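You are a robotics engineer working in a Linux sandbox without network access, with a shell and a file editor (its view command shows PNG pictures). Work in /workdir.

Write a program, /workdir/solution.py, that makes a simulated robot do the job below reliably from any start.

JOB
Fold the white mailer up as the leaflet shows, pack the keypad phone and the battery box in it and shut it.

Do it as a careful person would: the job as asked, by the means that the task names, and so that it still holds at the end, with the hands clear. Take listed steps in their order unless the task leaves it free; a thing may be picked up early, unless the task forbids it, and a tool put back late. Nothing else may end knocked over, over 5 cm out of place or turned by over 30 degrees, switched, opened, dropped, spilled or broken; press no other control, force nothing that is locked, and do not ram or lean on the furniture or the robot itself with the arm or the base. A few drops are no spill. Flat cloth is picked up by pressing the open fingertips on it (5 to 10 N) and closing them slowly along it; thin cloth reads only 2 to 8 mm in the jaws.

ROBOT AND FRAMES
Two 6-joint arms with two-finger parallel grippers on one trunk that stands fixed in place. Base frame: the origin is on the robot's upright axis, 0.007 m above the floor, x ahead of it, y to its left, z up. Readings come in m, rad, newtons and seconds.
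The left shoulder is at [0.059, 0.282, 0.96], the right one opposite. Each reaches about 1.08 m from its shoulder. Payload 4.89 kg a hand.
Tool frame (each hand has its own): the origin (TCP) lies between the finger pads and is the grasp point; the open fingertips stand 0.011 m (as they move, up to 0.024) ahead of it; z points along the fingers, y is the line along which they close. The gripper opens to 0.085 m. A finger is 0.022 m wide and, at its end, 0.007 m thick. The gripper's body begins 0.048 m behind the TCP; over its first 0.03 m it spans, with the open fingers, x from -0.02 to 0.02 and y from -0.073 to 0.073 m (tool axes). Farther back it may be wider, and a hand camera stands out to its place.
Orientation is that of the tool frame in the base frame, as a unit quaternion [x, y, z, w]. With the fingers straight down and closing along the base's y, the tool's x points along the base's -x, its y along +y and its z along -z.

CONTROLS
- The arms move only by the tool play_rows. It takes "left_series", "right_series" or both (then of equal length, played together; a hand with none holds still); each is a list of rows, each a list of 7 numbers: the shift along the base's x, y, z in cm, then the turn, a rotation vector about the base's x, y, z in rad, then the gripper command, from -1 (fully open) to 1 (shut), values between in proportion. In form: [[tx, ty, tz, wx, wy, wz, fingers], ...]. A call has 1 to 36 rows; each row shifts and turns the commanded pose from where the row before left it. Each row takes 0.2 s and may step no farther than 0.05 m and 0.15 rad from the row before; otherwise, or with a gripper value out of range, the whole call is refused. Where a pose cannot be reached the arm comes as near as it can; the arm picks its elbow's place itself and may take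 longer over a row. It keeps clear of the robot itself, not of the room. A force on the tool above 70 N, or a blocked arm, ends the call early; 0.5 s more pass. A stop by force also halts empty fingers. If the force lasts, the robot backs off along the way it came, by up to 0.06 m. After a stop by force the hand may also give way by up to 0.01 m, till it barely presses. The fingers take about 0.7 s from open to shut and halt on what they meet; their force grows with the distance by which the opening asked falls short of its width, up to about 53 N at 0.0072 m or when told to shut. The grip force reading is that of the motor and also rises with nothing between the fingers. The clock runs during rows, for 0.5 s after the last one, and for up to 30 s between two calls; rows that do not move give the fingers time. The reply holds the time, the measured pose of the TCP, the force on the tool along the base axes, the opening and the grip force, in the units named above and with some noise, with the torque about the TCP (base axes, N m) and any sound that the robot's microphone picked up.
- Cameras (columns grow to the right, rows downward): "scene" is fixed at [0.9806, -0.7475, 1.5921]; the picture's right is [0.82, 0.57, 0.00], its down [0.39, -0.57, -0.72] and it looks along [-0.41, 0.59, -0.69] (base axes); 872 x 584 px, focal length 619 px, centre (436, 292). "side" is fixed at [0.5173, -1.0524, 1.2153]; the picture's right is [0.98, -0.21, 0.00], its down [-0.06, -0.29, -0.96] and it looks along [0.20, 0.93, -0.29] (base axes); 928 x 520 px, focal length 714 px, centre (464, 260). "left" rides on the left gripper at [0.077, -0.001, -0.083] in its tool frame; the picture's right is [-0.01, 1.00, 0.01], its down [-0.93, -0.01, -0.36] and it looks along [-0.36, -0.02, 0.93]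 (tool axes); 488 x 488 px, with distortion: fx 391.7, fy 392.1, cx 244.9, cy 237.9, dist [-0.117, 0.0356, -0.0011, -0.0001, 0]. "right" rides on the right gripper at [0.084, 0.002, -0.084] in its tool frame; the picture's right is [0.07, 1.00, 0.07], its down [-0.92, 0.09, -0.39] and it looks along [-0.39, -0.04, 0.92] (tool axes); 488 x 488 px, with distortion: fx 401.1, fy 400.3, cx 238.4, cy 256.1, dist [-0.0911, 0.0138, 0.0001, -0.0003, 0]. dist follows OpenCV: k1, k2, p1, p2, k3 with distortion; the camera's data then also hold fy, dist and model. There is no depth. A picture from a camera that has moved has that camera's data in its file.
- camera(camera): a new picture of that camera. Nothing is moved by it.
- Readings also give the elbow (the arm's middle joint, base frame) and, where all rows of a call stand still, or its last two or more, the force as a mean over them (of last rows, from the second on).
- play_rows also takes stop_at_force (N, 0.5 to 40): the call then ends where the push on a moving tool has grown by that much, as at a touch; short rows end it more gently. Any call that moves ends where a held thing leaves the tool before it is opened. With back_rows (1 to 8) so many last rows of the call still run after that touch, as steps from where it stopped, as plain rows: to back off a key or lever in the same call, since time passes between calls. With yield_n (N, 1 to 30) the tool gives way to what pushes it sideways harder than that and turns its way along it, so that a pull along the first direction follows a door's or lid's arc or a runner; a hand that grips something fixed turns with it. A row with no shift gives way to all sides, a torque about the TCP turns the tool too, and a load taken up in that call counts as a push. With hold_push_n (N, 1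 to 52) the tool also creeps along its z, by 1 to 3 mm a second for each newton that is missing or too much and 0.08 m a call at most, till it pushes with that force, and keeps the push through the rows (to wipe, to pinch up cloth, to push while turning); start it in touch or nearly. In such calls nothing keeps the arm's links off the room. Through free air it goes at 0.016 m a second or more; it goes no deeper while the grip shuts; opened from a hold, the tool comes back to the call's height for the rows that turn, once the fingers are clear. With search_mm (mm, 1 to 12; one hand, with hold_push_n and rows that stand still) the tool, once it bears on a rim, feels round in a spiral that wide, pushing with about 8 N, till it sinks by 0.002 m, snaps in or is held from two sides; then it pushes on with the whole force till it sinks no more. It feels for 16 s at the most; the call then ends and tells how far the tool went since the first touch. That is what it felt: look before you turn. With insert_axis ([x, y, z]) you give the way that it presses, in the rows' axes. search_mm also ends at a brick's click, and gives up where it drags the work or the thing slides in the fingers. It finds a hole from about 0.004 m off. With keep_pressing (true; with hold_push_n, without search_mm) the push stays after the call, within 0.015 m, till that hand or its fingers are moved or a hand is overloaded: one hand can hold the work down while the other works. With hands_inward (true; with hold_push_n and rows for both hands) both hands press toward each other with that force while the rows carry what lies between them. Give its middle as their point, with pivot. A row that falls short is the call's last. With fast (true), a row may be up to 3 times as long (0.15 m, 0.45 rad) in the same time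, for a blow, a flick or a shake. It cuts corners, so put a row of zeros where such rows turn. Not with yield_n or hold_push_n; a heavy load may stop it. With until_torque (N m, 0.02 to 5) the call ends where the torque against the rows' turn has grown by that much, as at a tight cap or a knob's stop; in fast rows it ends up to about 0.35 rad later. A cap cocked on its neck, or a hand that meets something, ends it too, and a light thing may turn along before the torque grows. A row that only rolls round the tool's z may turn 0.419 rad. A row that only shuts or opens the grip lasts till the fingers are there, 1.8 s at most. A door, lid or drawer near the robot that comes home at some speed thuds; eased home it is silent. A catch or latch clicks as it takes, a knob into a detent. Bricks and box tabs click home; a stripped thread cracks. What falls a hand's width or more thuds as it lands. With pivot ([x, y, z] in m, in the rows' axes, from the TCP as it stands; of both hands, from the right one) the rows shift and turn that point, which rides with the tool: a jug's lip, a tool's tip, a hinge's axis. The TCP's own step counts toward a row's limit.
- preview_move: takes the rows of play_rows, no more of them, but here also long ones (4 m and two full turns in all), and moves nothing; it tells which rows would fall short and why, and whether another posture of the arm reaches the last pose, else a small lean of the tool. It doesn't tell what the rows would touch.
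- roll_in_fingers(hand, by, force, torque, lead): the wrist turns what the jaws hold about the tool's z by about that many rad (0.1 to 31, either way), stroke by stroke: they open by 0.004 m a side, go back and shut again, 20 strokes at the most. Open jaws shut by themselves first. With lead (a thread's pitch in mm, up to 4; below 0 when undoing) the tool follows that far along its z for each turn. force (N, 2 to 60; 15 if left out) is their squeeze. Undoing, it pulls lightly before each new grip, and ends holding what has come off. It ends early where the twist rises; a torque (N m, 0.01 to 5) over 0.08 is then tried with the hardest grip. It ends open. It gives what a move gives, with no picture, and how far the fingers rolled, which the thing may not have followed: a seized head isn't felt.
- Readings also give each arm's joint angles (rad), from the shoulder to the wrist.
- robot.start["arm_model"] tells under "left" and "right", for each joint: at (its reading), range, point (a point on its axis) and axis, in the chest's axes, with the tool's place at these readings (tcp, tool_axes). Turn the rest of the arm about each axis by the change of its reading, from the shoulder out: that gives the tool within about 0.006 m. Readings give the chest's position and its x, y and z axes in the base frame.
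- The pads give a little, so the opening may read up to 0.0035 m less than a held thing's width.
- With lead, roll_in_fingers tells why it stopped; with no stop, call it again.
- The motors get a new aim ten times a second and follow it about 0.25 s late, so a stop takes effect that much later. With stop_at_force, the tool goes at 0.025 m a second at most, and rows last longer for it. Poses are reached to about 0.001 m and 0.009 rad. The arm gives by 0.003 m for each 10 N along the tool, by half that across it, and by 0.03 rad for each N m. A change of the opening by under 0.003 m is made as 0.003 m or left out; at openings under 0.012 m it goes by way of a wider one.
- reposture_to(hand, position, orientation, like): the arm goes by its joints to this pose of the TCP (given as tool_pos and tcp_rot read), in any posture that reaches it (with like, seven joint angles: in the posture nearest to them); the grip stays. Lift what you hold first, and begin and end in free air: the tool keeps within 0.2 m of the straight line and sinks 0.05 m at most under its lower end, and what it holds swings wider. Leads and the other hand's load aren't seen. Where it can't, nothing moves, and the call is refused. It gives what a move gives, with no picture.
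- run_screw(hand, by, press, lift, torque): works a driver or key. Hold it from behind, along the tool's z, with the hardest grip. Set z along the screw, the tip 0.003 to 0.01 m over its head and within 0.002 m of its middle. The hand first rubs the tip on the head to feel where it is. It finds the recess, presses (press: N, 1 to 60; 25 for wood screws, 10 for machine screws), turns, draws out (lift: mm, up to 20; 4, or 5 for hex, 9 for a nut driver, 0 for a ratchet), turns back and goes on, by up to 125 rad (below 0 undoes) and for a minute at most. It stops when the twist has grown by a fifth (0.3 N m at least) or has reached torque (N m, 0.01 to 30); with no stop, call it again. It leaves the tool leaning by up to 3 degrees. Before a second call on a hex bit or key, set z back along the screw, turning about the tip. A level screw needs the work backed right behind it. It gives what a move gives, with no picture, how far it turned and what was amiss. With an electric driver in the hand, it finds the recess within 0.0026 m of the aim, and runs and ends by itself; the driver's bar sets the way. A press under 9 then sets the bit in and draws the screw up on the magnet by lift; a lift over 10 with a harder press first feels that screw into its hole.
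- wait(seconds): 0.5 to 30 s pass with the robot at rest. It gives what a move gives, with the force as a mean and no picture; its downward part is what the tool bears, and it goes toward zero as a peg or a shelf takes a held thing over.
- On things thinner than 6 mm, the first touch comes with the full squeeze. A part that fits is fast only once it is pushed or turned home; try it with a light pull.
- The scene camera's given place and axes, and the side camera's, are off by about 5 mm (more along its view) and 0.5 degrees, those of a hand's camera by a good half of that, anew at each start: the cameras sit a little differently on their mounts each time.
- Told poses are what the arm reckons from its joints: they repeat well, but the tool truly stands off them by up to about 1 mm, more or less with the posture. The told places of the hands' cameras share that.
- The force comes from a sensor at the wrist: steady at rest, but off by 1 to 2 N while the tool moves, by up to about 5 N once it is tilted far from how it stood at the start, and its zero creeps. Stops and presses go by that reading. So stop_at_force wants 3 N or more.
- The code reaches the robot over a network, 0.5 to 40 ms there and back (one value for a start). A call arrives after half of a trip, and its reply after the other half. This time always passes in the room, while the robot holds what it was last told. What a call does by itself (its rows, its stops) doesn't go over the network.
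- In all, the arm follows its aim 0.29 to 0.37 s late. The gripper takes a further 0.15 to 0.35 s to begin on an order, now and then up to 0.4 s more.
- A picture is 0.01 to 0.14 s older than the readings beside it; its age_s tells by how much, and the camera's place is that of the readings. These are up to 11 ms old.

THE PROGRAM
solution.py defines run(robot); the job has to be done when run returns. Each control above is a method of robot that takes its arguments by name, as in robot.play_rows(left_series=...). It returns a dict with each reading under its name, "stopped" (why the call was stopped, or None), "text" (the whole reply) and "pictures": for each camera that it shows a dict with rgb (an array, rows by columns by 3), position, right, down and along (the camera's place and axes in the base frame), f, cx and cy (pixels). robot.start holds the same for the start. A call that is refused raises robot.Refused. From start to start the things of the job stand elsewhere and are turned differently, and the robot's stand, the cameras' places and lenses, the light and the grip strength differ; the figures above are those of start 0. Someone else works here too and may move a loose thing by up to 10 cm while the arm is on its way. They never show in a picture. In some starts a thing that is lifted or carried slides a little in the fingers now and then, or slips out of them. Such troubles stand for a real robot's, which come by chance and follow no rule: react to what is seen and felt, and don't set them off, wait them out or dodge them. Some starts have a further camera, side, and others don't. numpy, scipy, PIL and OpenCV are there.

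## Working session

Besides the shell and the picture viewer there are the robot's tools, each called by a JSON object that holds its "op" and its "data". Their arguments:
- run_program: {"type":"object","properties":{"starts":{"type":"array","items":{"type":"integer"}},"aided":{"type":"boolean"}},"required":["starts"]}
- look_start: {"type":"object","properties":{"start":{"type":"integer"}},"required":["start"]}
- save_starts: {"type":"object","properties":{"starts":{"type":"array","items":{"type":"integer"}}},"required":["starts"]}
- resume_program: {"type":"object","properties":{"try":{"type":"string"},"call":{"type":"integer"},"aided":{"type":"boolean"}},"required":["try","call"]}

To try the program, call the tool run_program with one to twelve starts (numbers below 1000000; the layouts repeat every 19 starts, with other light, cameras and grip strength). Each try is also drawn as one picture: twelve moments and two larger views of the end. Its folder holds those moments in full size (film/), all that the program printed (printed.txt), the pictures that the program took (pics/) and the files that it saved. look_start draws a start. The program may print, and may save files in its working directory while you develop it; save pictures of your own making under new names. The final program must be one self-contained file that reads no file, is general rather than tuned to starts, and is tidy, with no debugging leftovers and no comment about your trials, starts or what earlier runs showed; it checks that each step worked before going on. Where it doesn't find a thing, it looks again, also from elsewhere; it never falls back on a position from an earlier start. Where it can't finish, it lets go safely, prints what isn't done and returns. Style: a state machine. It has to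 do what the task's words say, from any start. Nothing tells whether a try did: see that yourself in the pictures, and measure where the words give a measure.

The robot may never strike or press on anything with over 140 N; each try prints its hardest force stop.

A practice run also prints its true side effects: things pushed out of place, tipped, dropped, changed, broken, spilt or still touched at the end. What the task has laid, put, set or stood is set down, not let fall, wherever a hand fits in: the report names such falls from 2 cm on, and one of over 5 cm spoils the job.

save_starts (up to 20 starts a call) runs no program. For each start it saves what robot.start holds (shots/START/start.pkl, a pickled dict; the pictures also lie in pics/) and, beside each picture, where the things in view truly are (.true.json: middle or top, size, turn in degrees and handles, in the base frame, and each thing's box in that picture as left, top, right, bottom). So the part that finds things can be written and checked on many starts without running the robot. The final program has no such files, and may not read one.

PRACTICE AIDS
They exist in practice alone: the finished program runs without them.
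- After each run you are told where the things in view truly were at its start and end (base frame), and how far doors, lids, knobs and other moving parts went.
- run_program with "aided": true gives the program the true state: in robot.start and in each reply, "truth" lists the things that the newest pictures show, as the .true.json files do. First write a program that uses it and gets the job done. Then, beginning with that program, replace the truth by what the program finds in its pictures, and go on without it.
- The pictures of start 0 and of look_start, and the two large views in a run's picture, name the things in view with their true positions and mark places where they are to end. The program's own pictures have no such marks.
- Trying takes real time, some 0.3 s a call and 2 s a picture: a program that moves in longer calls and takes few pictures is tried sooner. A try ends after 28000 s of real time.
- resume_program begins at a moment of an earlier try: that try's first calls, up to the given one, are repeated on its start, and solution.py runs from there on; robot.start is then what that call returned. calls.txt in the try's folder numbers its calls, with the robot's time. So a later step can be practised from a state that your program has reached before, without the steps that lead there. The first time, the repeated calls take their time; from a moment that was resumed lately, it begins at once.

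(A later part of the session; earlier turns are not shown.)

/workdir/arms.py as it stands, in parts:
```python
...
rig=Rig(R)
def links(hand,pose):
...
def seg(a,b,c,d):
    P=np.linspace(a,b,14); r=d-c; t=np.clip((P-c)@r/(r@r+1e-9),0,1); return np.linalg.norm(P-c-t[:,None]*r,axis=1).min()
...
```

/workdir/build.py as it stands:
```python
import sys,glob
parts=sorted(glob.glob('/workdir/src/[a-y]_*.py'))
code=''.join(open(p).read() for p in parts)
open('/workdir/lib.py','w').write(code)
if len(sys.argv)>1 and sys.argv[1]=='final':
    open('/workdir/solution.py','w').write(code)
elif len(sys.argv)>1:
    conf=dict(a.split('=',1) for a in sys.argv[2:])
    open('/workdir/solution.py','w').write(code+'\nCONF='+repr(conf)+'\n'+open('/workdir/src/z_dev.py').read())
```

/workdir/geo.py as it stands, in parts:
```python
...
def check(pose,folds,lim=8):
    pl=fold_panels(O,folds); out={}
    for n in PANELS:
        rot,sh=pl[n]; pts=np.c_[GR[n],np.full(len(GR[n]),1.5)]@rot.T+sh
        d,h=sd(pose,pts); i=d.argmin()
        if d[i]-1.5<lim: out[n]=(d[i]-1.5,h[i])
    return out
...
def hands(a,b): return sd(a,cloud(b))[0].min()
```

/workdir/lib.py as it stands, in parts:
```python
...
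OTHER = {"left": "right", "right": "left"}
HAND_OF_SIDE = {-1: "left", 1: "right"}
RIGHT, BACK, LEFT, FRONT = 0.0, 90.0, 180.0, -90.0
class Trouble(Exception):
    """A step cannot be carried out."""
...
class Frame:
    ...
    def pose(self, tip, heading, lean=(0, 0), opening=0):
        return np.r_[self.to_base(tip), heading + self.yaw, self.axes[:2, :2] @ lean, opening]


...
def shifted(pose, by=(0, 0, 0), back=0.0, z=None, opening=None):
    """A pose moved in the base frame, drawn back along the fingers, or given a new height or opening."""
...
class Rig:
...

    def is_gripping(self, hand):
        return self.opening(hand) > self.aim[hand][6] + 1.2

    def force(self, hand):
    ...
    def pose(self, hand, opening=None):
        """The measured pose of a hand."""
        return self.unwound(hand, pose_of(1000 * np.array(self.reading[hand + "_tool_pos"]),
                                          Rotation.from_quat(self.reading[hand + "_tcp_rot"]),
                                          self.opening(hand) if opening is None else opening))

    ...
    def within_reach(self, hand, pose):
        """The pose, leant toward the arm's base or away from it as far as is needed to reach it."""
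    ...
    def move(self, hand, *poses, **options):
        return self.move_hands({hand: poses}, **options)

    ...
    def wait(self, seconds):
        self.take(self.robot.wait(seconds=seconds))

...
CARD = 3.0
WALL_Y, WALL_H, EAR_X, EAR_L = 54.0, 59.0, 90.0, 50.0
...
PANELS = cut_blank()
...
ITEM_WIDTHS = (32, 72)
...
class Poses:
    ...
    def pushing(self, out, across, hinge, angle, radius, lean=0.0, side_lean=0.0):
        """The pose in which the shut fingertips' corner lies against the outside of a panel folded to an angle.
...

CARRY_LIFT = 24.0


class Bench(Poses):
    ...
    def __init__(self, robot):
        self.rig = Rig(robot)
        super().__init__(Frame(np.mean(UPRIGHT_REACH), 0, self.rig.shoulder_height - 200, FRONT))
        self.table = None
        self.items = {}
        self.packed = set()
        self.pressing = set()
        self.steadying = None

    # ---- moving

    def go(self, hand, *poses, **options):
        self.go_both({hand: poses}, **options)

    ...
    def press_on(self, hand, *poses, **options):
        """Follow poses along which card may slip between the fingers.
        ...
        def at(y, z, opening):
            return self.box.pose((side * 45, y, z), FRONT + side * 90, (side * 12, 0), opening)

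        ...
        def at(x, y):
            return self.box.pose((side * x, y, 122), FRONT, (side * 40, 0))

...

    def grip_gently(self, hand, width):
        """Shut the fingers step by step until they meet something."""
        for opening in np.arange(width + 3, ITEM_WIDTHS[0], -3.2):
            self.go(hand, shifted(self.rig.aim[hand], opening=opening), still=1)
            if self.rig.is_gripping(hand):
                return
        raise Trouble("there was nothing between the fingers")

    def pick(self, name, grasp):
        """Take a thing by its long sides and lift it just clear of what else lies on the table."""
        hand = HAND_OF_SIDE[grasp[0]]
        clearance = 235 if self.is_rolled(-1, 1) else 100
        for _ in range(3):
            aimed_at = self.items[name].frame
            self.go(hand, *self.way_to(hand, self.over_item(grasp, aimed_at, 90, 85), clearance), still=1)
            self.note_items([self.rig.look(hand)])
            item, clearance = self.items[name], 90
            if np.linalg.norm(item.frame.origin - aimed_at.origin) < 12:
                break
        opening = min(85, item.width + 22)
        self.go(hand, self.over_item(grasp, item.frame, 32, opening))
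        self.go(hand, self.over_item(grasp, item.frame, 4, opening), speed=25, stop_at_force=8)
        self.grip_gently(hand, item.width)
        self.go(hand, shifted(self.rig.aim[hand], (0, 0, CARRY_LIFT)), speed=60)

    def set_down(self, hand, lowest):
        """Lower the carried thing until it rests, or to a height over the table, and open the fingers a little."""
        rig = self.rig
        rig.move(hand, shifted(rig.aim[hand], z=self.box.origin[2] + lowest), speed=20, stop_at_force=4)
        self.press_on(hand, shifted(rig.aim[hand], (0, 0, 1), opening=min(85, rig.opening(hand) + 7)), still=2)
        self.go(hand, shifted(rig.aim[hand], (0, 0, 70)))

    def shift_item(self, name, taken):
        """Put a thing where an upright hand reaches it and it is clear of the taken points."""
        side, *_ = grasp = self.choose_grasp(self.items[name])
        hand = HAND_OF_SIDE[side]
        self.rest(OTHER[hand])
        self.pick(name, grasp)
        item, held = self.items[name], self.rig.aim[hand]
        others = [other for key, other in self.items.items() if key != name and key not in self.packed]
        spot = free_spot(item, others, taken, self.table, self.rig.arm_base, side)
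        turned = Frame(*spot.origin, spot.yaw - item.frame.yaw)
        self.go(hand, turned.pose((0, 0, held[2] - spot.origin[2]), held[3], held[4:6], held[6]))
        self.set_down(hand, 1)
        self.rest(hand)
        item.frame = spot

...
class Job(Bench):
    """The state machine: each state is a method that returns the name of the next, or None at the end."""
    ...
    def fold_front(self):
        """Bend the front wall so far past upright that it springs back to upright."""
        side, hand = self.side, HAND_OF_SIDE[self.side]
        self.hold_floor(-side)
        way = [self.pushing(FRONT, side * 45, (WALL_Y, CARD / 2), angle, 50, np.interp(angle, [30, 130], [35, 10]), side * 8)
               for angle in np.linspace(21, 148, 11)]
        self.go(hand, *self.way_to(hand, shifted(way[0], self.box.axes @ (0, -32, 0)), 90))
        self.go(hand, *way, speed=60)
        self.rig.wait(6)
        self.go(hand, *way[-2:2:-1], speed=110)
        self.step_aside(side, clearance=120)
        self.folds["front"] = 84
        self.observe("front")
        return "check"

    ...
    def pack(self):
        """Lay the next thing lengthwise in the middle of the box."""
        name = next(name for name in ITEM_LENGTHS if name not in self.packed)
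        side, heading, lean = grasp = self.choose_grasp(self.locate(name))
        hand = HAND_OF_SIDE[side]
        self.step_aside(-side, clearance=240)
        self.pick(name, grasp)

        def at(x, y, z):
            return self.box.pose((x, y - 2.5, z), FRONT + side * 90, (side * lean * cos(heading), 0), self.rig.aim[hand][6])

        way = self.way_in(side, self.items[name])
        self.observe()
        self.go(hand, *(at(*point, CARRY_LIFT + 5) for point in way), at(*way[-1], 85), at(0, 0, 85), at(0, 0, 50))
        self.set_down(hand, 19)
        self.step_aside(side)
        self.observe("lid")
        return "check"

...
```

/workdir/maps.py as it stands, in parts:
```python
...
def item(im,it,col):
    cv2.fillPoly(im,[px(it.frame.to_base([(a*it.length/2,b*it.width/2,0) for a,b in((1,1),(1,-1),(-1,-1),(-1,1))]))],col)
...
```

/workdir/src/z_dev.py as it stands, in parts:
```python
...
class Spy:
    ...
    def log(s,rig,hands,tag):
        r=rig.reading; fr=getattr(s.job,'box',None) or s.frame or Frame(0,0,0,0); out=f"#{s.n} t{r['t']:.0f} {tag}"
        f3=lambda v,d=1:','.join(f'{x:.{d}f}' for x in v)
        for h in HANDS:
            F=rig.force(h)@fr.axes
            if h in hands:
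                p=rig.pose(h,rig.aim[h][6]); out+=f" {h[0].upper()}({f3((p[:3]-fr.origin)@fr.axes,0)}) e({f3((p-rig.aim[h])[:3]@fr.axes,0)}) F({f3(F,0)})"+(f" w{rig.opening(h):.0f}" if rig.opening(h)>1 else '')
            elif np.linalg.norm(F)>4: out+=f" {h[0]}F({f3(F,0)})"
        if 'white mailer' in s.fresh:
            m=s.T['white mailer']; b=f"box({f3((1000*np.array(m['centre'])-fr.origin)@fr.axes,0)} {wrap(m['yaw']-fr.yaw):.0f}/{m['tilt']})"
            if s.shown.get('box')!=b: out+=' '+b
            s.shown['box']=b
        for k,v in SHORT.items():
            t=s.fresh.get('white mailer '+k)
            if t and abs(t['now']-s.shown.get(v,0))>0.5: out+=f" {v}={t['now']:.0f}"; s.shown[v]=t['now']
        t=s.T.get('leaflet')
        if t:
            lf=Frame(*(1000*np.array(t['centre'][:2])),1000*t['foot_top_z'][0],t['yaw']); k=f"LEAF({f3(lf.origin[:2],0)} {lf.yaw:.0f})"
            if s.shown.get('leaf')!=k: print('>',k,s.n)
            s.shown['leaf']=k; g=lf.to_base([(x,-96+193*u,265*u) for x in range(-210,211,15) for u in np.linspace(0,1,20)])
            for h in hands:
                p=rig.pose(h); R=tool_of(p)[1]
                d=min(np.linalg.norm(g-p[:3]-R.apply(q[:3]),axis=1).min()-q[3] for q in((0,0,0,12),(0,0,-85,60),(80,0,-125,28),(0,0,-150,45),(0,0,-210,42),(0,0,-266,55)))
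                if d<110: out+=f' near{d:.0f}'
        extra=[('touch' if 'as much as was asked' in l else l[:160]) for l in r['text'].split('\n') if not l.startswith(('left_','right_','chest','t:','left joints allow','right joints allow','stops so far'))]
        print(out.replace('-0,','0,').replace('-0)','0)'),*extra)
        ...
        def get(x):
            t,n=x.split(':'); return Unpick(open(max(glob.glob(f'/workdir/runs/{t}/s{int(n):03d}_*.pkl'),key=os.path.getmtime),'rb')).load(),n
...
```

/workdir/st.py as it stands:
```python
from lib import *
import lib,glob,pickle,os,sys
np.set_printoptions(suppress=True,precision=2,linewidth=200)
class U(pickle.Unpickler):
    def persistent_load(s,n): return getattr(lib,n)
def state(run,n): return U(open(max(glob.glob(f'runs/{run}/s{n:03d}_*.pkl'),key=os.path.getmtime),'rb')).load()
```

```bash
cd /workdir && cat > t_.py <<'EOF'
from geo import *
from st import state
import arms
for run,n in(('053_start14',106),('053_start16',98),('053_start0',103),('053_start2',85),('053_start5',163),('053_start7',133),('053_start8',121),('053_start10',130)):
    d=state(run,n); j=Job.__new__(Job); j.__dict__=d; side=j.side; h=HAND_OF_SIDE[side]; o=OTHER[h]
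    hold=j.rig.pose(o,0); out=[]
    for angle in (110,123,135,142,148):
        p=j.rig.within_reach(h,j.pushing(FRONT, side * 45, (WALL_Y, CARD / 2), angle, 50, np.interp(angle, [30, 130], [35, 10]), side * 8))
        loc=np.r_[(hold[:3]-j.box.origin)@j.box.axes,hold[3]-j.box.yaw,hold[4:6]@j.box.axes[:2,:2],0]
        f=dict.fromkeys(PANELS,0.); f.update(front=angle,back=27)
        c=check(loc,f,60)
        La,Lb=arms.links(h,p),arms.links(o,hold)
        gap=min((arms.seg(x[1],x[2],y[1],y[2])-x[3]-y[3],f'{x[0]}/{y[0]}') for x in La for y in Lb if not(x[0]in('cam','fing') and y[0] in('cam','fing')))
        out.append(f"{angle}: hh{hands(p,hold):.0f} F{c.get('front',[99])[0]:.0f} {gap[0]:.0f}{gap[1]}")
    print(run,side,j.box.origin[:2],round(j.box.yaw),*out,sep=' | ')
EOF
python3 t_.py
```

```text
053_start14 | 1 | [536.9 -12. ] | 618 | 110: hh61 F31 79tool/cam | 123: hh49 F19 75tool/tool | 135: hh40 F15 69tool/tool | 142: hh33 F11 66tool/tool | 148: hh30 F7 64tool/tool
053_start16 | -1 | [631.2 203.8] | 611 | 110: hh62 F30 80tool/cam | 123: hh51 F18 75tool/tool | 135: hh41 F14 69tool/tool | 142: hh34 F9 66tool/tool | 148: hh30 F6 64tool/tool
053_start0 | -1 | [616.5  84.3] | 265 | 110: hh62 F31 79tool/cam | 123: hh50 F19 75tool/tool | 135: hh41 F15 68tool/tool | 142: hh33 F10 66tool/tool | 148: hh30 F7 63tool/tool
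053_start2 | -1 | [630.9  32.4] | 263 | 110: hh64 F31 80tool/cam | 123: hh51 F19 75tool/tool | 135: hh42 F15 69tool/tool | 142: hh34 F10 66tool/tool | 148: hh31 F7 64tool/tool
053_start5 | 1 | [ 598.4 -147.2] | 281 | 110: hh64 F30 81tool/cam | 123: hh53 F18 76tool/tool | 135: hh44 F14 69tool/tool | 142: hh38 F10 67tool/tool | 148: hh33 F6 64tool/tool
053_start7 | -1 | [632.3  10.2] | 629 | 110: hh63 F30 80tool/cam | 123: hh50 F19 75tool/tool | 135: hh41 F15 69tool/tool | 142: hh34 F10 66tool/tool | 148: hh30 F6 64tool/tool
053_start8 | -1 | [566.1  -3.5] | 620 | 110: hh63 F31 80tool/cam | 123: hh51 F20 76tool/tool | 135: hh42 F16 69tool/tool | 142: hh34 F11 66tool/tool | 148: hh31 F7 64tool/tool
053_start10 | -1 | [645.5 127.7] | 258 | 110: hh64 F30 80tool/cam | 123: hh50 F18 76tool/tool | 135: hh42 F14 69tool/tool | 142: hh34 F9 67tool/tool | 148: hh31 F6 64tool/tool
```

```bash
cd /workdir && cat > /tmp/e.py <<'EOF'
import sys; sys.path.insert(0,'/workdir'); from ed import *
sub('h','''        self.go(hand, *way, speed=60)
        self.rig.wait(6)
''','''        self.go(hand, *way[:-3], speed=60)
        self.go(hand, *way[-3:], speed=18)
        self.rig.wait(6)
''')
sub('a','''    def is_gripping(self, hand):
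        return self.opening(hand) > self.aim[hand][6] + 1.2
''','''    def squeeze(self, hand):
        """The grip's force; none where the fingers have reached the opening asked."""
        return self.reading[hand + "_grasp_force"] * (self.opening(hand) > self.aim[hand][6])
''')
sub('g','''CARRY_LIFT = 24.0
''','''CARRY_LIFT = 24.0
GRIP_FORCES = {"phone": 10.0, "battery box": 1.8}
''')
sub('g','''        self.steadying = None
''','''        self.steadying = None
        self.carrying = None
''')
sub('g','''    def grip_gently(self, hand, width):
        """Shut the fingers step by step until they meet something."""
        for opening in np.arange(width + 3, ITEM_WIDTHS[0], -3.2):
            self.go(hand, shifted(self.rig.aim[hand], opening=opening), still=1)
            if self.rig.is_gripping(hand):
                return
        raise Trouble("there was nothing between the fingers")
''','''    def grip_gently(self, hand, name):
        """Shut the fingers a little farther each time, until they hold the thing no harder than it needs.

        They make no small steps, so each time they begin from a wider opening.
        """
        force, width = GRIP_FORCES[name], self.items[name].width
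        for opening in np.arange(width + 1, width - 16, -force / 4.5):
            for slack in (4.2, 0):
                self.press_on(hand, shifted(self.rig.aim[hand], opening=opening + slack), still=1)
            if self.rig.squeeze(hand) > force:
                return
        raise Trouble("there was nothing between the fingers")
''')
sub('g','''        self.grip_gently(hand, item.width)
        self.go(hand, shifted(self.rig.aim[hand], (0, 0, CARRY_LIFT)), speed=60)
''','''        self.grip_gently(hand, name)
        self.carrying = hand
        self.carry(shifted(self.rig.aim[hand], (0, 0, CARRY_LIFT)), speed=60)

    def carry(self, *poses, **options):
        self.go(self.carrying, *poses, **options)
        if self.rig.squeeze(self.carrying) < 0.4:
            raise Trouble("the thing has slipped out of the fingers")
''')
EOF
python3 /tmp/e.py; grep -n "is_gripping\|set_down" src/*.py
```

```text
src/g_bench.py:294:    def set_down(self, hand, lowest):
src/g_bench.py:312:        self.set_down(hand, 1)
src/g_bench.py:323:                if rig.is_gripping(hand) and rig.opening(hand) > ITEM_WIDTHS[0]:
src/g_bench.py:324:                    self.set_down(hand, 1)
src/g_bench.py:325:                elif rig.aim[hand][6] > 0 or rig.is_gripping(hand):
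src/h_steps.py:368:        self.set_down(hand, 19)
```

```bash
cd /workdir && cat > /tmp/e.py <<'EOF'
import sys; sys.path.insert(0,'/workdir'); from ed import *
sub('g','''                self.press_on(hand, shifted(self.rig.aim[hand], opening=opening + slack), still=1)
''','''                self.rig.move(hand, shifted(self.rig.aim[hand], opening=opening + slack), still=1)
''')
sub('g','''    def set_down(self, hand, lowest):
        """Lower the carried thing until it rests, or to a height over the table, and open the fingers a little."""
        rig = self.rig
''','''    def set_down(self, lowest):
        """Lower the carried thing until it rests, or to a height over the table, and open the fingers a little."""
        rig, hand, self.carrying = self.rig, self.carrying, None
''')
sub('g','''        self.go(hand, turned.pose((0, 0, held[2] - spot.origin[2]), held[3], held[4:6], held[6]))
        self.set_down(hand, 1)
''','''        self.carry(turned.pose((0, 0, held[2] - spot.origin[2]), held[3], held[4:6], held[6]))
        self.set_down(1)
''')
sub('g','''                if rig.is_gripping(hand) and rig.opening(hand) > ITEM_WIDTHS[0]:
                    self.set_down(hand, 1)
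                elif rig.aim[hand][6] > 0 or rig.is_gripping(hand):
''','''                if hand == self.carrying:
                    self.set_down(1)
                elif rig.opening(hand) > CARD / 2:
''')
sub('h','''        self.go(hand, *(at(*point, CARRY_LIFT + 5) for point in way), at(*way[-1], 85), at(0, 0, 85), at(0, 0, 50))
        self.set_down(hand, 19)
''','''        self.carry(*(at(*point, CARRY_LIFT + 5) for point in way), at(*way[-1], 85), at(0, 0, 85), at(0, 0, 50))
        self.set_down(19)
''')
sub('z','''(f" w{rig.opening(h):.0f}" if rig.opening(h)>1 else '')''','''(f" w{rig.opening(h):.0f}" if rig.opening(h)>1 else '')+(f" [{rig.aim[h][6]:.1f}>{rig.opening(h):.1f}/{r[h+'_grasp_force']:.1f}]" if tag in('grip_gently','carry','set_down') else '')''')
EOF
python3 /tmp/e.py; grep -n "^CARD" src/*.py; python3 build.py dev
```

```text
src/b_model.py:6:CARD = 3.0
```

{"op": "run_program", "data": {"starts": [1,3,4,6,9,10,11,12,13,15,17,18], "aided": true}}

```text
start 1: the program ran to its end; ended at 768 s after 374 calls; force stops 0; side effects: none; picture: runs/063_start1/film.png
truly, at the start (base frame, m): white mailer middle [0.698, -0.191, 0.751], turned -1.0 degrees; keypad phone middle [0.451, 0.052, 0.758], turned -159.0 degrees; white mailer inside top [0.698, -0.187, 0.753], turned -1.0 degrees; battery box middle [0.806, -0.473, 0.758], turned 88.0 degrees; white mailer left lid wing middle [0.596, -0.023, 0.751], turned to 0.0 degrees (shut 90.0, open 0.0); white mailer tuck flap middle [0.701, 0.053, 0.751], turned to -0.0 degrees (shut 90.0, open 0.0); white mailer lid middle [0.7, -0.025, 0.751], turned to -0.0 degrees (shut 90.0, open 0.0); white mailer left back ear middle [0.585, -0.107, 0.751], turned to 0.0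 degrees (shut 90.0, open 0.0); white mailer left front ear middle [0.583, -0.271, 0.751], turned to -0.0 degrees (shut 90.0, open 0.0); white mailer back wall middle [0.699, -0.107, 0.751], turned to -0.0 degrees (shut 90.0, open 0.0); white mailer front wall middle [0.697, -0.274, 0.751], turned to 0.0 degrees (shut 90.0, open 0.0); white mailer right lid wing middle [0.803, -0.026, 0.751], turned to 0.0 degrees (shut 90.0, open 0.0); white mailer left wall top middle [0.542, -0.189, 0.751], turned to 0.0 degrees (shut 90.0, open 0.0); white mailer left outer wall middle [0.575, -0.189, 0.751], turned to -0.0 degrees (shut 90.0, open 0.0); white mailer left inner wall middle [0.509, -0.188, 0.751], turned to 0.0 degrees (shut 90.0, open 0.0); white mailer right back ear middle [0.812, -0.11, 0.751], turned to 0.0 degrees (shut 90.0, open 0.0)
truly, at the end (base frame, m): white mailer left wall top middle [0.634, -0.004, 0.81], turned to 91.1 degrees (shut 90.0, open 0.0); white mailer right wall top middle [0.644, -0.184, 0.81], turned to 92.0 degrees (shut 90.0, open 0.0); white mailer left outer wall middle [0.634, -0.001, 0.781], turned to 89.5 degrees (shut 90.0, open 0.0); white mailer right outer wall middle [0.645, -0.188, 0.781], turned to 89.5 degrees (shut 90.0, open 0.0); white mailer left lid wing middle [0.635, -0.014, 0.786], turned to 93.7 degrees (shut 90.0, open 0.0); white mailer right lid wing middle [0.645, -0.175, 0.786], turned to 94.1 degrees (shut 90.0, open 0.0); white mailer left inner wall middle [0.634, -0.008, 0.781], turned to 88.2 degrees (shut 90.0, open 0.0); white mailer right inner wall middle [0.644, -0.18, 0.781], turned to 87.3 degrees (shut 90.0, open 0.0); white mailer lid middle [0.64, -0.094, 0.808], turned to 91.5 degrees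 (shut 90.0, open 0.0); white mailer front wall middle [0.585, -0.097, 0.78], turned to 89.4 degrees (shut 90.0, open 0.0); white mailer tuck flap middle [0.588, -0.097, 0.779], turned to 88.1 degrees (shut 90.0, open 0.0); white mailer back wall middle [0.693, -0.091, 0.781], turned to 91.1 degrees (shut 90.0, open 0.0)
truly, parts that move: white mailer left lid wing turns from 90 (shut) to 0 (open) degrees: 0 at the start, 0 to 162.5 on the way, 93.7 at the end; white mailer tuck flap turns from 90 (shut) to 0 (open) degrees: -0 at the start, -0.6 to 119.7 on the way, 88.1 at the end; white mailer lid turns from 90 (shut) to 0 (open) degrees: -0 at the start, -42.9 to 91.5 on the way, 91.5 at the end; white mailer left back ear turns from 90 (shut) to 0 (open) degrees: 0 at the start, -17.7 to 160 on the way, 89.5 at the end; white mailer left front ear turns from 90 (shut) to 0 (open) degrees: -0 at the start, -21.9 to 161.8 on the way, 89.5 at the end; white mailer back wall turns from 90 (shut) to 0 (open) degrees: -0 at the start, -0 to 144.2 on the way, 91.1 at the end; white mailer front wall turns from 90 (shut) to 0 (open) degrees: 0 at the start, 0 to 144.2 on the way, 89.4 at the end; white mailer right lid wing turns from 90 (shut) to 0 (open) degrees: 0 at the start, 0 to 162.6 on the way, 94.1 at the end

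start 3: the program ran to its end; ended at 958 s after 483 calls; force stops 0; side effects: none; picture: runs/063_start3/film.png
truly, at the start (base frame, m): white mailer middle [0.553, -0.416, 0.745], turned 114.0 degrees; keypad phone middle [0.547, -0.746, 0.752], turned -49.0 degrees; white mailer inside top [0.55, -0.418, 0.747], turned 114.0 degrees; battery box middle [0.386, -0.04, 0.753], turned -178.0 degrees; white mailer right inner wall middle [0.478, -0.244, 0.745], turned to 0.0 degrees (shut 90.0, open 0.0); white mailer right front ear middle [0.583, -0.279, 0.745], turned to -0.0 degrees (shut 90.0, open 0.0); white mailer right wall top middle [0.491, -0.273, 0.745], turned to 0.0 degrees (shut 90.0, open 0.0); light switch rocker middle [0.945, -0.063, 1.196], turned to 7.0 degrees (shut -7.0, open 7.0); white mailer right outer wall middle [0.504, -0.303, 0.745], turned to -0.0 degrees (shut 90.0, open 0.0)
truly, at the end (base frame, m): white mailer right wall top middle [0.554, -0.152, 0.804], turned to 93.4 degrees (shut 90.0, open 0.0); white mailer left wall top middle [0.486, 0.015, 0.804], turned to 86.3 degrees (shut 90.0, open 0.0); white mailer right outer wall middle [0.556, -0.155, 0.775], turned to 89.6 degrees (shut 90.0, open 0.0); white mailer right lid wing middle [0.551, -0.142, 0.78], turned to 94.9 degrees (shut 90.0, open 0.0); white mailer left outer wall middle [0.484, 0.018, 0.775], turned to 89.5 degrees (shut 90.0, open 0.0); white mailer right inner wall middle [0.553, -0.148, 0.775], turned to 85.9 degrees (shut 90.0, open 0.0); white mailer left lid wing middle [0.49, 0.007, 0.78], turned to 93.8 degrees (shut 90.0, open 0.0); white mailer left inner wall middle [0.487, 0.012, 0.776], turned to 92.9 degrees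 (shut 90.0, open 0.0); white mailer lid middle [0.52, -0.068, 0.802], turned to 91.4 degrees (shut 90.0, open 0.0); white mailer front wall middle [0.47, -0.089, 0.774], turned to 89.3 degrees (shut 90.0, open 0.0); white mailer tuck flap middle [0.473, -0.088, 0.773], turned to 88.1 degrees (shut 90.0, open 0.0); white mailer back wall middle [0.569, -0.048, 0.775], turned to 91.1 degrees (shut 90.0, open 0.0); leaflet middle [0.86, -0.317, 0.876], turned -83.0 degrees
truly, parts that move: white mailer right inner wall turns from 90 (shut) to 0 (open) degrees: 0 at the start, 0 to 108.1 on the way, 85.9 at the end; white mailer right front ear turns from 90 (shut) to 0 (open) degrees: -0 at the start, -26.3 to 161 on the way, 89.5 at the end; white mailer right wall top turns from 90 (shut) to 0 (open) degrees: 0 at the start, 0 to 98.5 on the way, 93.4 at the end; light switch rocker turns from -7 (shut) to 7 (open) degrees: 7 at the start, 7 to 7 on the way, 7 at the end; white mailer right outer wall turns from 90 (shut) to 0 (open) degrees: -0 at the start, -0.1 to 90.5 on the way, 89.6 at the end; white mailer right lid wing turns from 90 (shut) to 0 (open) degrees: 0 at the start, -1.5 to 164.4 on the way, 94.9 at the end; white mailer lid turns from 90 (shut) to 0 (open) degrees: -0 at the start, -43.3 to 91.5 on the way, 91.4 at the end; white mailer tuck flap turns from 90 (shut) to 0 (open) degrees: -0 at the start, -0.5 to 120.7 on the way, 88.1 at the end

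start 4: the program ran to its end; ended at 767 s after 372 calls; force stops 0; side effects: none; picture: runs/063_start4/film.png
truly, at the start (base frame, m): white mailer middle [0.637, 0.159, 0.737], turned -18.0 degrees; keypad phone middle [0.981, 0.038, 0.744], turned -55.0 degrees; white mailer inside top [0.639, 0.163, 0.739], turned -18.0 degrees; battery box middle [0.431, 0.506, 0.744], turned 133.0 degrees; light switch rocker middle [0.703, 0.748, 1.188], turned to 7.0 degrees (shut -7.0, open 7.0); white mailer front wall middle [0.612, 0.08, 0.737], turned to 0.0 degrees (shut 90.0, open 0.0); white mailer left front ear middle [0.504, 0.115, 0.737], turned to -0.0 degrees (shut 90.0, open 0.0); white mailer right front ear middle [0.721, 0.046, 0.737], turned to -0.0 degrees (shut 90.0, open 0.0); white mailer left lid wing middle [0.589, 0.349, 0.737], turned to 0.0 degrees (shut 90.0, open 0.0); white mailer tuck flap middle [0.711, 0.391, 0.737], turned to -0.0 degrees (shut 90.0, open 0.0); white mailer left outer wall middle [0.52, 0.196, 0.737], turned to -0.0 degrees (shut 90.0, open 0.0); white mailer lid middle [0.688, 0.317, 0.737], turned to -0.0 degrees (shut 90.0, open 0.0); white mailer right outer wall middle [0.755, 0.122, 0.737], turned to -0.0 degrees (shut 90.0, open 0.0); white mailer left wall top middle [0.489, 0.206, 0.737], turned to 0.0 degrees (shut 90.0, open 0.0); white mailer left back ear middle [0.554, 0.272, 0.737], turned to 0.0 degrees (shut 90.0, open 0.0); leaflet middle [0.915, 0.456, 0.868], turned -33.0 degrees
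truly, at the end (base frame, m): white mailer left wall top middle [0.656, 0.247, 0.796], turned to 92.4 degrees (shut 90.0, open 0.0); white mailer right wall top middle [0.624, 0.069, 0.796], turned to 85.7 degrees (shut 90.0, open 0.0); white mailer left outer wall middle [0.657, 0.25, 0.767], turned to 89.5 degrees (shut 90.0, open 0.0); white mailer right outer wall middle [0.624, 0.066, 0.767], turned to 89.5 degrees (shut 90.0, open 0.0); white mailer left lid wing middle [0.655, 0.237, 0.772], turned to 94.6 degrees (shut 90.0, open 0.0); white mailer right lid wing middle [0.627, 0.079, 0.772], turned to 93.7 degrees (shut 90.0, open 0.0); white mailer right inner wall middle [0.625, 0.073, 0.768], turned to 93.6 degrees (shut 90.0, open 0.0); white mailer left inner wall middle [0.655, 0.243, 0.767], turned to 86.9 degrees (shut 90.0, open 0.0); white mailer lid middle [0.641, 0.158, 0.794], turned to 91.5 degrees (shut 90.0, open 0.0); white mailer front wall middle [0.587, 0.168, 0.766], turned to 89.3 degrees (shut 90.0, open 0.0); white mailer tuck flap middle [0.59, 0.167, 0.765], turned to 88.1 degrees (shut 90.0, open 0.0); white mailer back wall middle [0.693, 0.149, 0.767], turned to 91.1 degrees (shut 90.0, open 0.0); leaflet middle [0.915, 0.456, 0.868], turned -33.0 degrees; light switch rocker middle [0.703, 0.748, 1.188], turned to 7.0 degrees (shut -7.0, open 7.0)
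truly, parts that move: light switch rocker turns from -7 (shut) to 7 (open) degrees: 7 at the start, 7 to 7 on the way, 7 at the end; white mailer front wall turns from 90 (shut) to 0 (open) degrees: 0 at the start, 0 to 144.4 on the way, 89.3 at the end; white mailer left front ear turns from 90 (shut) to 0 (open) degrees: -0 at the start, -22.4 to 161.9 on the way, 89.8 at the end; white mailer right front ear turns from 90 (shut) to 0 (open) degrees: -0 at the start, -22.4 to 162.9 on the way, 89.5 at the end; white mailer left lid wing turns from 90 (shut) to 0 (open) degrees: 0 at the start, 0 to 163.3 on the way, 94.6 at the end; white mailer tuck flap turns from 90 (shut) to 0 (open) degrees: -0 at the start, -0.4 to 120.8 on the way, 88.1 at the end; white mailer left outer wall turns from 90 (shut) to 0 (open) degrees: -0 at the start, -0.1 to 90.5 on the way, 89.5 at the end; white mailer lid turns from 90 (shut) to 0 (open) degrees: -0 at the start, -44.1 to 91.5 on the way, 91.5 at the end

start 6: the program ran to its end; ended at 724 s after 359 calls; force stops 0; side effects: none; picture: runs/063_start6/film.png
truly, at the start (base frame, m): white mailer middle [0.551, 0.033, 0.735], turned -110.0 degrees; keypad phone middle [0.63, 0.306, 0.741], turned 33.0 degrees; white mailer inside top [0.555, 0.032, 0.736], turned -110.0 degrees; battery box middle [0.631, -0.318, 0.743], turned -145.0 degrees; white mailer right back ear middle [0.59, -0.101, 0.735], turned to 0.0 degrees (shut 90.0, open 0.0); white mailer right lid wing middle [0.673, -0.12, 0.735], turned to 0.0 degrees (shut 90.0, open 0.0); white mailer right inner wall middle [0.488, -0.144, 0.735], turned to 0.0 degrees (shut 90.0, open 0.0); white mailer right wall top middle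 [0.499, -0.113, 0.735], turned to 0.0 degrees (shut 90.0, open 0.0); white mailer right outer wall middle [0.51, -0.082, 0.735], turned to -0.0 degrees (shut 90.0, open 0.0); white mailer left inner wall middle [0.614, 0.211, 0.735], turned to 0.0 degrees (shut 90.0, open 0.0); white mailer lid middle [0.707, -0.022, 0.735], turned to -0.0 degrees (shut 90.0, open 0.0); white mailer back wall middle [0.63, 0.005, 0.735], turned to -0.0 degrees (shut 90.0, open 0.0); white mailer left wall top middle [0.603, 0.18, 0.735], turned to 0.0 degrees (shut 90.0, open 0.0); white mailer tuck flap middle [0.781, -0.048, 0.735], turned to -0.0 degrees (shut 90.0, open 0.0); white mailer right front ear middle [0.436, -0.046, 0.735], turned to -0.0 degrees (shut 90.0, open 0.0); white mailer left outer wall middle [0.592, 0.149, 0.735], turned to -0.0 degrees (shut 90.0, open 0.0)
truly, at the end (base frame, m): white mailer middle [0.553, 0.01, 0.735], turned -79.0 degrees; white mailer left wall top middle [0.536, 0.099, 0.794], turned to 87.2 degrees (shut 90.0, open 0.0); white mailer right wall top middle [0.57, -0.078, 0.794], turned to 92.6 degrees (shut 90.0, open 0.0); white mailer right front ear middle [0.54, -0.084, 0.763], turned to 89.7 degrees (shut 90.0, open 0.0); white mailer right outer wall middle [0.57, -0.082, 0.765], turned to 89.5 degrees (shut 90.0, open 0.0); white mailer left outer wall middle [0.535, 0.102, 0.765], turned to 89.5 degrees (shut 90.0, open 0.0); white mailer right lid wing middle [0.569, -0.069, 0.77], turned to 94.0 degrees (shut 90.0, open 0.0); white mailer left lid wing middle [0.539, 0.09, 0.77], turned to 93.6 degrees (shut 90.0, open 0.0); white mailer left inner wall middle [0.537, 0.095, 0.765], turned to 92.1 degrees (shut 90.0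, open 0.0); white mailer right inner wall middle [0.569, -0.074, 0.765], turned to 86.7 degrees (shut 90.0, open 0.0); white mailer lid middle [0.553, 0.01, 0.792], turned to 91.5 degrees (shut 90.0, open 0.0); white mailer front wall middle [0.499, 0.0, 0.764], turned to 89.3 degrees (shut 90.0, open 0.0); white mailer tuck flap middle [0.502, 0.001, 0.763], turned to 88.1 degrees (shut 90.0, open 0.0); white mailer back wall middle [0.605, 0.02, 0.765], turned to 91.0 degrees (shut 90.0, open 0.0)
truly, parts that move: white mailer right back ear turns from 90 (shut) to 0 (open) degrees: 0 at the start, -17.9 to 158.5 on the way, 89.5 at the end; white mailer right lid wing turns from 90 (shut) to 0 (open) degrees: 0 at the start, 0 to 162.9 on the way, 94 at the end; white mailer right inner wall turns from 90 (shut) to 0 (open) degrees: 0 at the start, 0 to 110 on the way, 86.7 at the end; white mailer right wall top turns from 90 (shut) to 0 (open) degrees: 0 at the start, 0 to 98.1 on the way, 92.6 at the end; white mailer right outer wall turns from 90 (shut) to 0 (open) degrees: -0 at the start, -0.1 to 90.5 on the way, 89.5 at the end; white mailer left inner wall turns from 90 (shut) to 0 (open) degrees: 0 at the start, 0 to 114 on the way, 92.1 at the end; white mailer lid turns from 90 (shut) to 0 (open) degrees: -0 at the start, -43.3 to 91.5 on the way, 91.5 at the end; white mailer back wall turns from 90 (shut) to 0 (open) degrees: -0 at the start, -0 to 144.2 on the way, 91 at the end

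start 9: the program ran to its end; ended at 723 s after 359 calls; force stops 0; side effects: none; picture: runs/063_start9/film.png
truly, at the start (base frame, m): white mailer middle [0.593, 0.061, 0.743], turned -72.0 degrees; keypad phone middle [0.413, 0.19, 0.749], turned -54.0 degrees; white mailer inside top [0.597, 0.062, 0.744], turned -72.0 degrees; battery box middle [0.822, -0.224, 0.749], turned 171.0 degrees; white mailer right inner wall middle [0.651, -0.118, 0.743], turned to 0.0 degrees (shut 90.0, open 0.0); white mailer right wall top middle [0.641, -0.088, 0.743], turned to 0.0 degrees (shut 90.0, open 0.0); white mailer right outer wall middle [0.631, -0.056, 0.743], turned to -0.0 degrees (shut 90.0, open 0.0); white mailer right front ear middle [0.55, -0.073, 0.743], turned to -0.0 degrees (shut 90.0, open 0.0); white mailer left inner wall middle [0.536, 0.24, 0.743], turned to 0.0 degrees (shut 90.0, open 0.0); white mailer right back ear middle [0.706, -0.022, 0.743], turned to 0.0 degrees (shut 90.0, open 0.0); white mailer left wall top middle [0.546, 0.209, 0.743], turned to 0.0 degrees (shut 90.0, open 0.0); white mailer left outer wall middle [0.556, 0.178, 0.743], turned to -0.0 degrees (shut 90.0, open 0.0); white mailer left front ear middle [0.48, 0.144, 0.743], turned to -0.0 degrees (shut 90.0, open 0.0); white mailer left back ear middle [0.637, 0.194, 0.743], turned to 0.0 degrees (shut 90.0, open 0.0); white mailer right lid wing middle [0.783, 0.013, 0.743], turned to 0.0 degrees (shut 90.0, open 0.0); white mailer front wall middle [0.514, 0.035, 0.743], turned to 0.0 degrees (shut 90.0, open 0.0)
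truly, at the end (base frame, m): white mailer right wall top middle [0.608, -0.028, 0.802], turned to 88.1 degrees (shut 90.0, open 0.0); white mailer left wall top middle [0.624, 0.152, 0.801], turned to 93.5 degrees (shut 90.0, open 0.0); white mailer left outer wall middle [0.624, 0.155, 0.772], turned to 89.5 degrees (shut 90.0, open 0.0); white mailer right outer wall middle [0.608, -0.031, 0.772], turned to 89.5 degrees (shut 90.0, open 0.0); white mailer left lid wing middle [0.624, 0.143, 0.778], turned to 93.2 degrees (shut 90.0, open 0.0); white mailer right lid wing middle [0.61, -0.018, 0.778], turned to 94.3 degrees (shut 90.0, open 0.0); white mailer right inner wall middle [0.608, -0.024, 0.773], turned to 91.2 degrees (shut 90.0, open 0.0); white mailer left inner wall middle [0.624, 0.148, 0.772], turned to 85.8 degrees (shut 90.0, open 0.0); white mailer lid middle [0.617, 0.062, 0.799], turned to 91.5 degrees (shut 90.0, open 0.0); white mailer front wall middle [0.562, 0.067, 0.772], turned to 89.3 degrees (shut 90.0, open 0.0); white mailer tuck flap middle [0.565, 0.067, 0.771], turned to 88.1 degrees (shut 90.0, open 0.0); white mailer back wall middle [0.669, 0.058, 0.772], turned to 91.0 degrees (shut 90.0, open 0.0); leaflet middle [0.95, 0.263, 0.874], turned -50.0 degrees; light switch rocker middle [0.809, 0.619, 1.194], turned to 7.0 degrees (shut -7.0, open 7.0)
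truly, parts that move: white mailer right inner wall turns from 90 (shut) to 0 (open) degrees: 0 at the start, 0 to 113.9 on the way, 91.2 at the end; white mailer right wall top turns from 90 (shut) to 0 (open) degrees: 0 at the start, 0 to 89.4 on the way, 88.1 at the end; white mailer right outer wall turns from 90 (shut) to 0 (open) degrees: -0 at the start, -0 to 90.5 on the way, 89.5 at the end; white mailer right front ear turns from 90 (shut) to 0 (open) degrees: -0 at the start, -22.3 to 161.7 on the way, 89.5 at the end; white mailer left inner wall turns from 90 (shut) to 0 (open) degrees: 0 at the start, 0 to 106.1 on the way, 85.8 at the end; white mailer right back ear turns from 90 (shut) to 0 (open) degrees: 0 at the start, -16.7 to 158.9 on the way, 89.5 at the end; white mailer left wall top turns from 90 (shut) to 0 (open) degrees: 0 at the start, 0 to 98.1 on the way, 93.5 at the end; white mailer left outer wall turns from 90 (shut) to 0 (open) degrees: -0 at the start, -0.1 to 90.5 on the way, 89.5 at the end

start 10: the program ran to its end; ended at 943 s after 491 calls; force stops 0; side effects: none; picture: runs/063_start10/film.png
truly, at the start (base frame, m): white mailer middle [0.727, 0.19, 0.749], turned 101.0 degrees; keypad phone middle [0.957, -0.03, 0.755], turned 146.0 degrees; white mailer inside top [0.723, 0.189, 0.75], turned 101.0 degrees; battery box middle [0.507, 0.475, 0.756], turned 99.0 degrees; white mailer right lid wing middle [0.544, 0.259, 0.749], turned to 0.0 degrees (shut 90.0, open 0.0); white mailer right back ear middle [0.624, 0.285, 0.749], turned to 0.0 degrees (shut 90.0, open 0.0); white mailer right inner wall middle [0.69, 0.375, 0.749], turned to 0.0 degrees (shut 90.0, open 0.0); white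 mailer right wall top middle [0.696, 0.343, 0.749], turned to 0.0 degrees (shut 90.0, open 0.0); white mailer tuck flap middle [0.488, 0.142, 0.749], turned to -0.0 degrees (shut 90.0, open 0.0); white mailer lid middle [0.565, 0.158, 0.749], turned to -0.0 degrees (shut 90.0, open 0.0); white mailer right outer wall middle [0.703, 0.311, 0.749], turned to -0.0 degrees (shut 90.0, open 0.0); white mailer back wall middle [0.645, 0.174, 0.749], turned to -0.0 degrees (shut 90.0, open 0.0)
truly, at the end (base frame, m): white mailer left wall top middle [0.671, 0.214, 0.808], turned to 93.2 degrees (shut 90.0, open 0.0); white mailer right wall top middle [0.63, 0.038, 0.808], turned to 88.0 degrees (shut 90.0, open 0.0); white mailer left outer wall middle [0.672, 0.217, 0.778], turned to 89.6 degrees (shut 90.0, open 0.0); white mailer left lid wing middle [0.67, 0.204, 0.784], turned to 93.5 degrees (shut 90.0, open 0.0); white mailer right outer wall middle [0.63, 0.035, 0.778], turned to 89.5 degrees (shut 90.0, open 0.0); white mailer right lid wing middle [0.634, 0.047, 0.784], turned to 94.2 degrees (shut 90.0, open 0.0); white mailer left inner wall middle [0.67, 0.21, 0.778], turned to 86.1 degrees (shut 90.0, open 0.0); white mailer right inner wall middle [0.631, 0.042, 0.779], turned to 91.3 degrees (shut 90.0, open 0.0); white mailer lid middle [0.651, 0.126, 0.805], turned to 91.5 degrees (shut 90.0, open 0.0); white mailer front wall middle [0.598, 0.138, 0.778], turned to 89.4 degrees (shut 90.0, open 0.0); white mailer tuck flap middle [0.601, 0.137, 0.777], turned to 88.1 degrees (shut 90.0, open 0.0); white mailer back wall middle [0.703, 0.114, 0.778], turned to 91.1 degrees (shut 90.0, open 0.0); leaflet middle [0.956, 0.425, 0.88], turned -38.0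 degrees; light switch rocker middle [0.802, 0.69, 1.2], turned to 7.0 degrees (shut -7.0, open 7.0)
truly, parts that move: white mailer right lid wing turns from 90 (shut) to 0 (open) degrees: 0 at the start, 0 to 162.3 on the way, 94.2 at the end; white mailer right back ear turns from 90 (shut) to 0 (open) degrees: 0 at the start, -18.7 to 159.8 on the way, 89.5 at the end; white mailer right inner wall turns from 90 (shut) to 0 (open) degrees: 0 at the start, 0 to 110.9 on the way, 91.3 at the end; white mailer right wall top turns from 90 (shut) to 0 (open) degrees: 0 at the start, 0 to 89.6 on the way, 88 at the end; white mailer tuck flap turns from 90 (shut) to 0 (open) degrees: -0 at the start, -0.4 to 120.5 on the way, 88.1 at the end; white mailer lid turns from 90 (shut) to 0 (open) degrees: -0 at the start, -42.7 to 91.5 on the way, 91.5 at the end; white mailer right outer wall turns from 90 (shut) to 0 (open) degrees: -0 at the start, -0 to 90.5 on the way, 89.5 at the end; white mailer back wall turns from 90 (shut) to 0 (open) degrees: -0 at the start, -0 to 144.6 on the way, 91.1 at the end

start 11: the program ran to its end; ended at 787 s after 390 calls; force stops 0; side effects: none; picture: runs/063_start11/film.png
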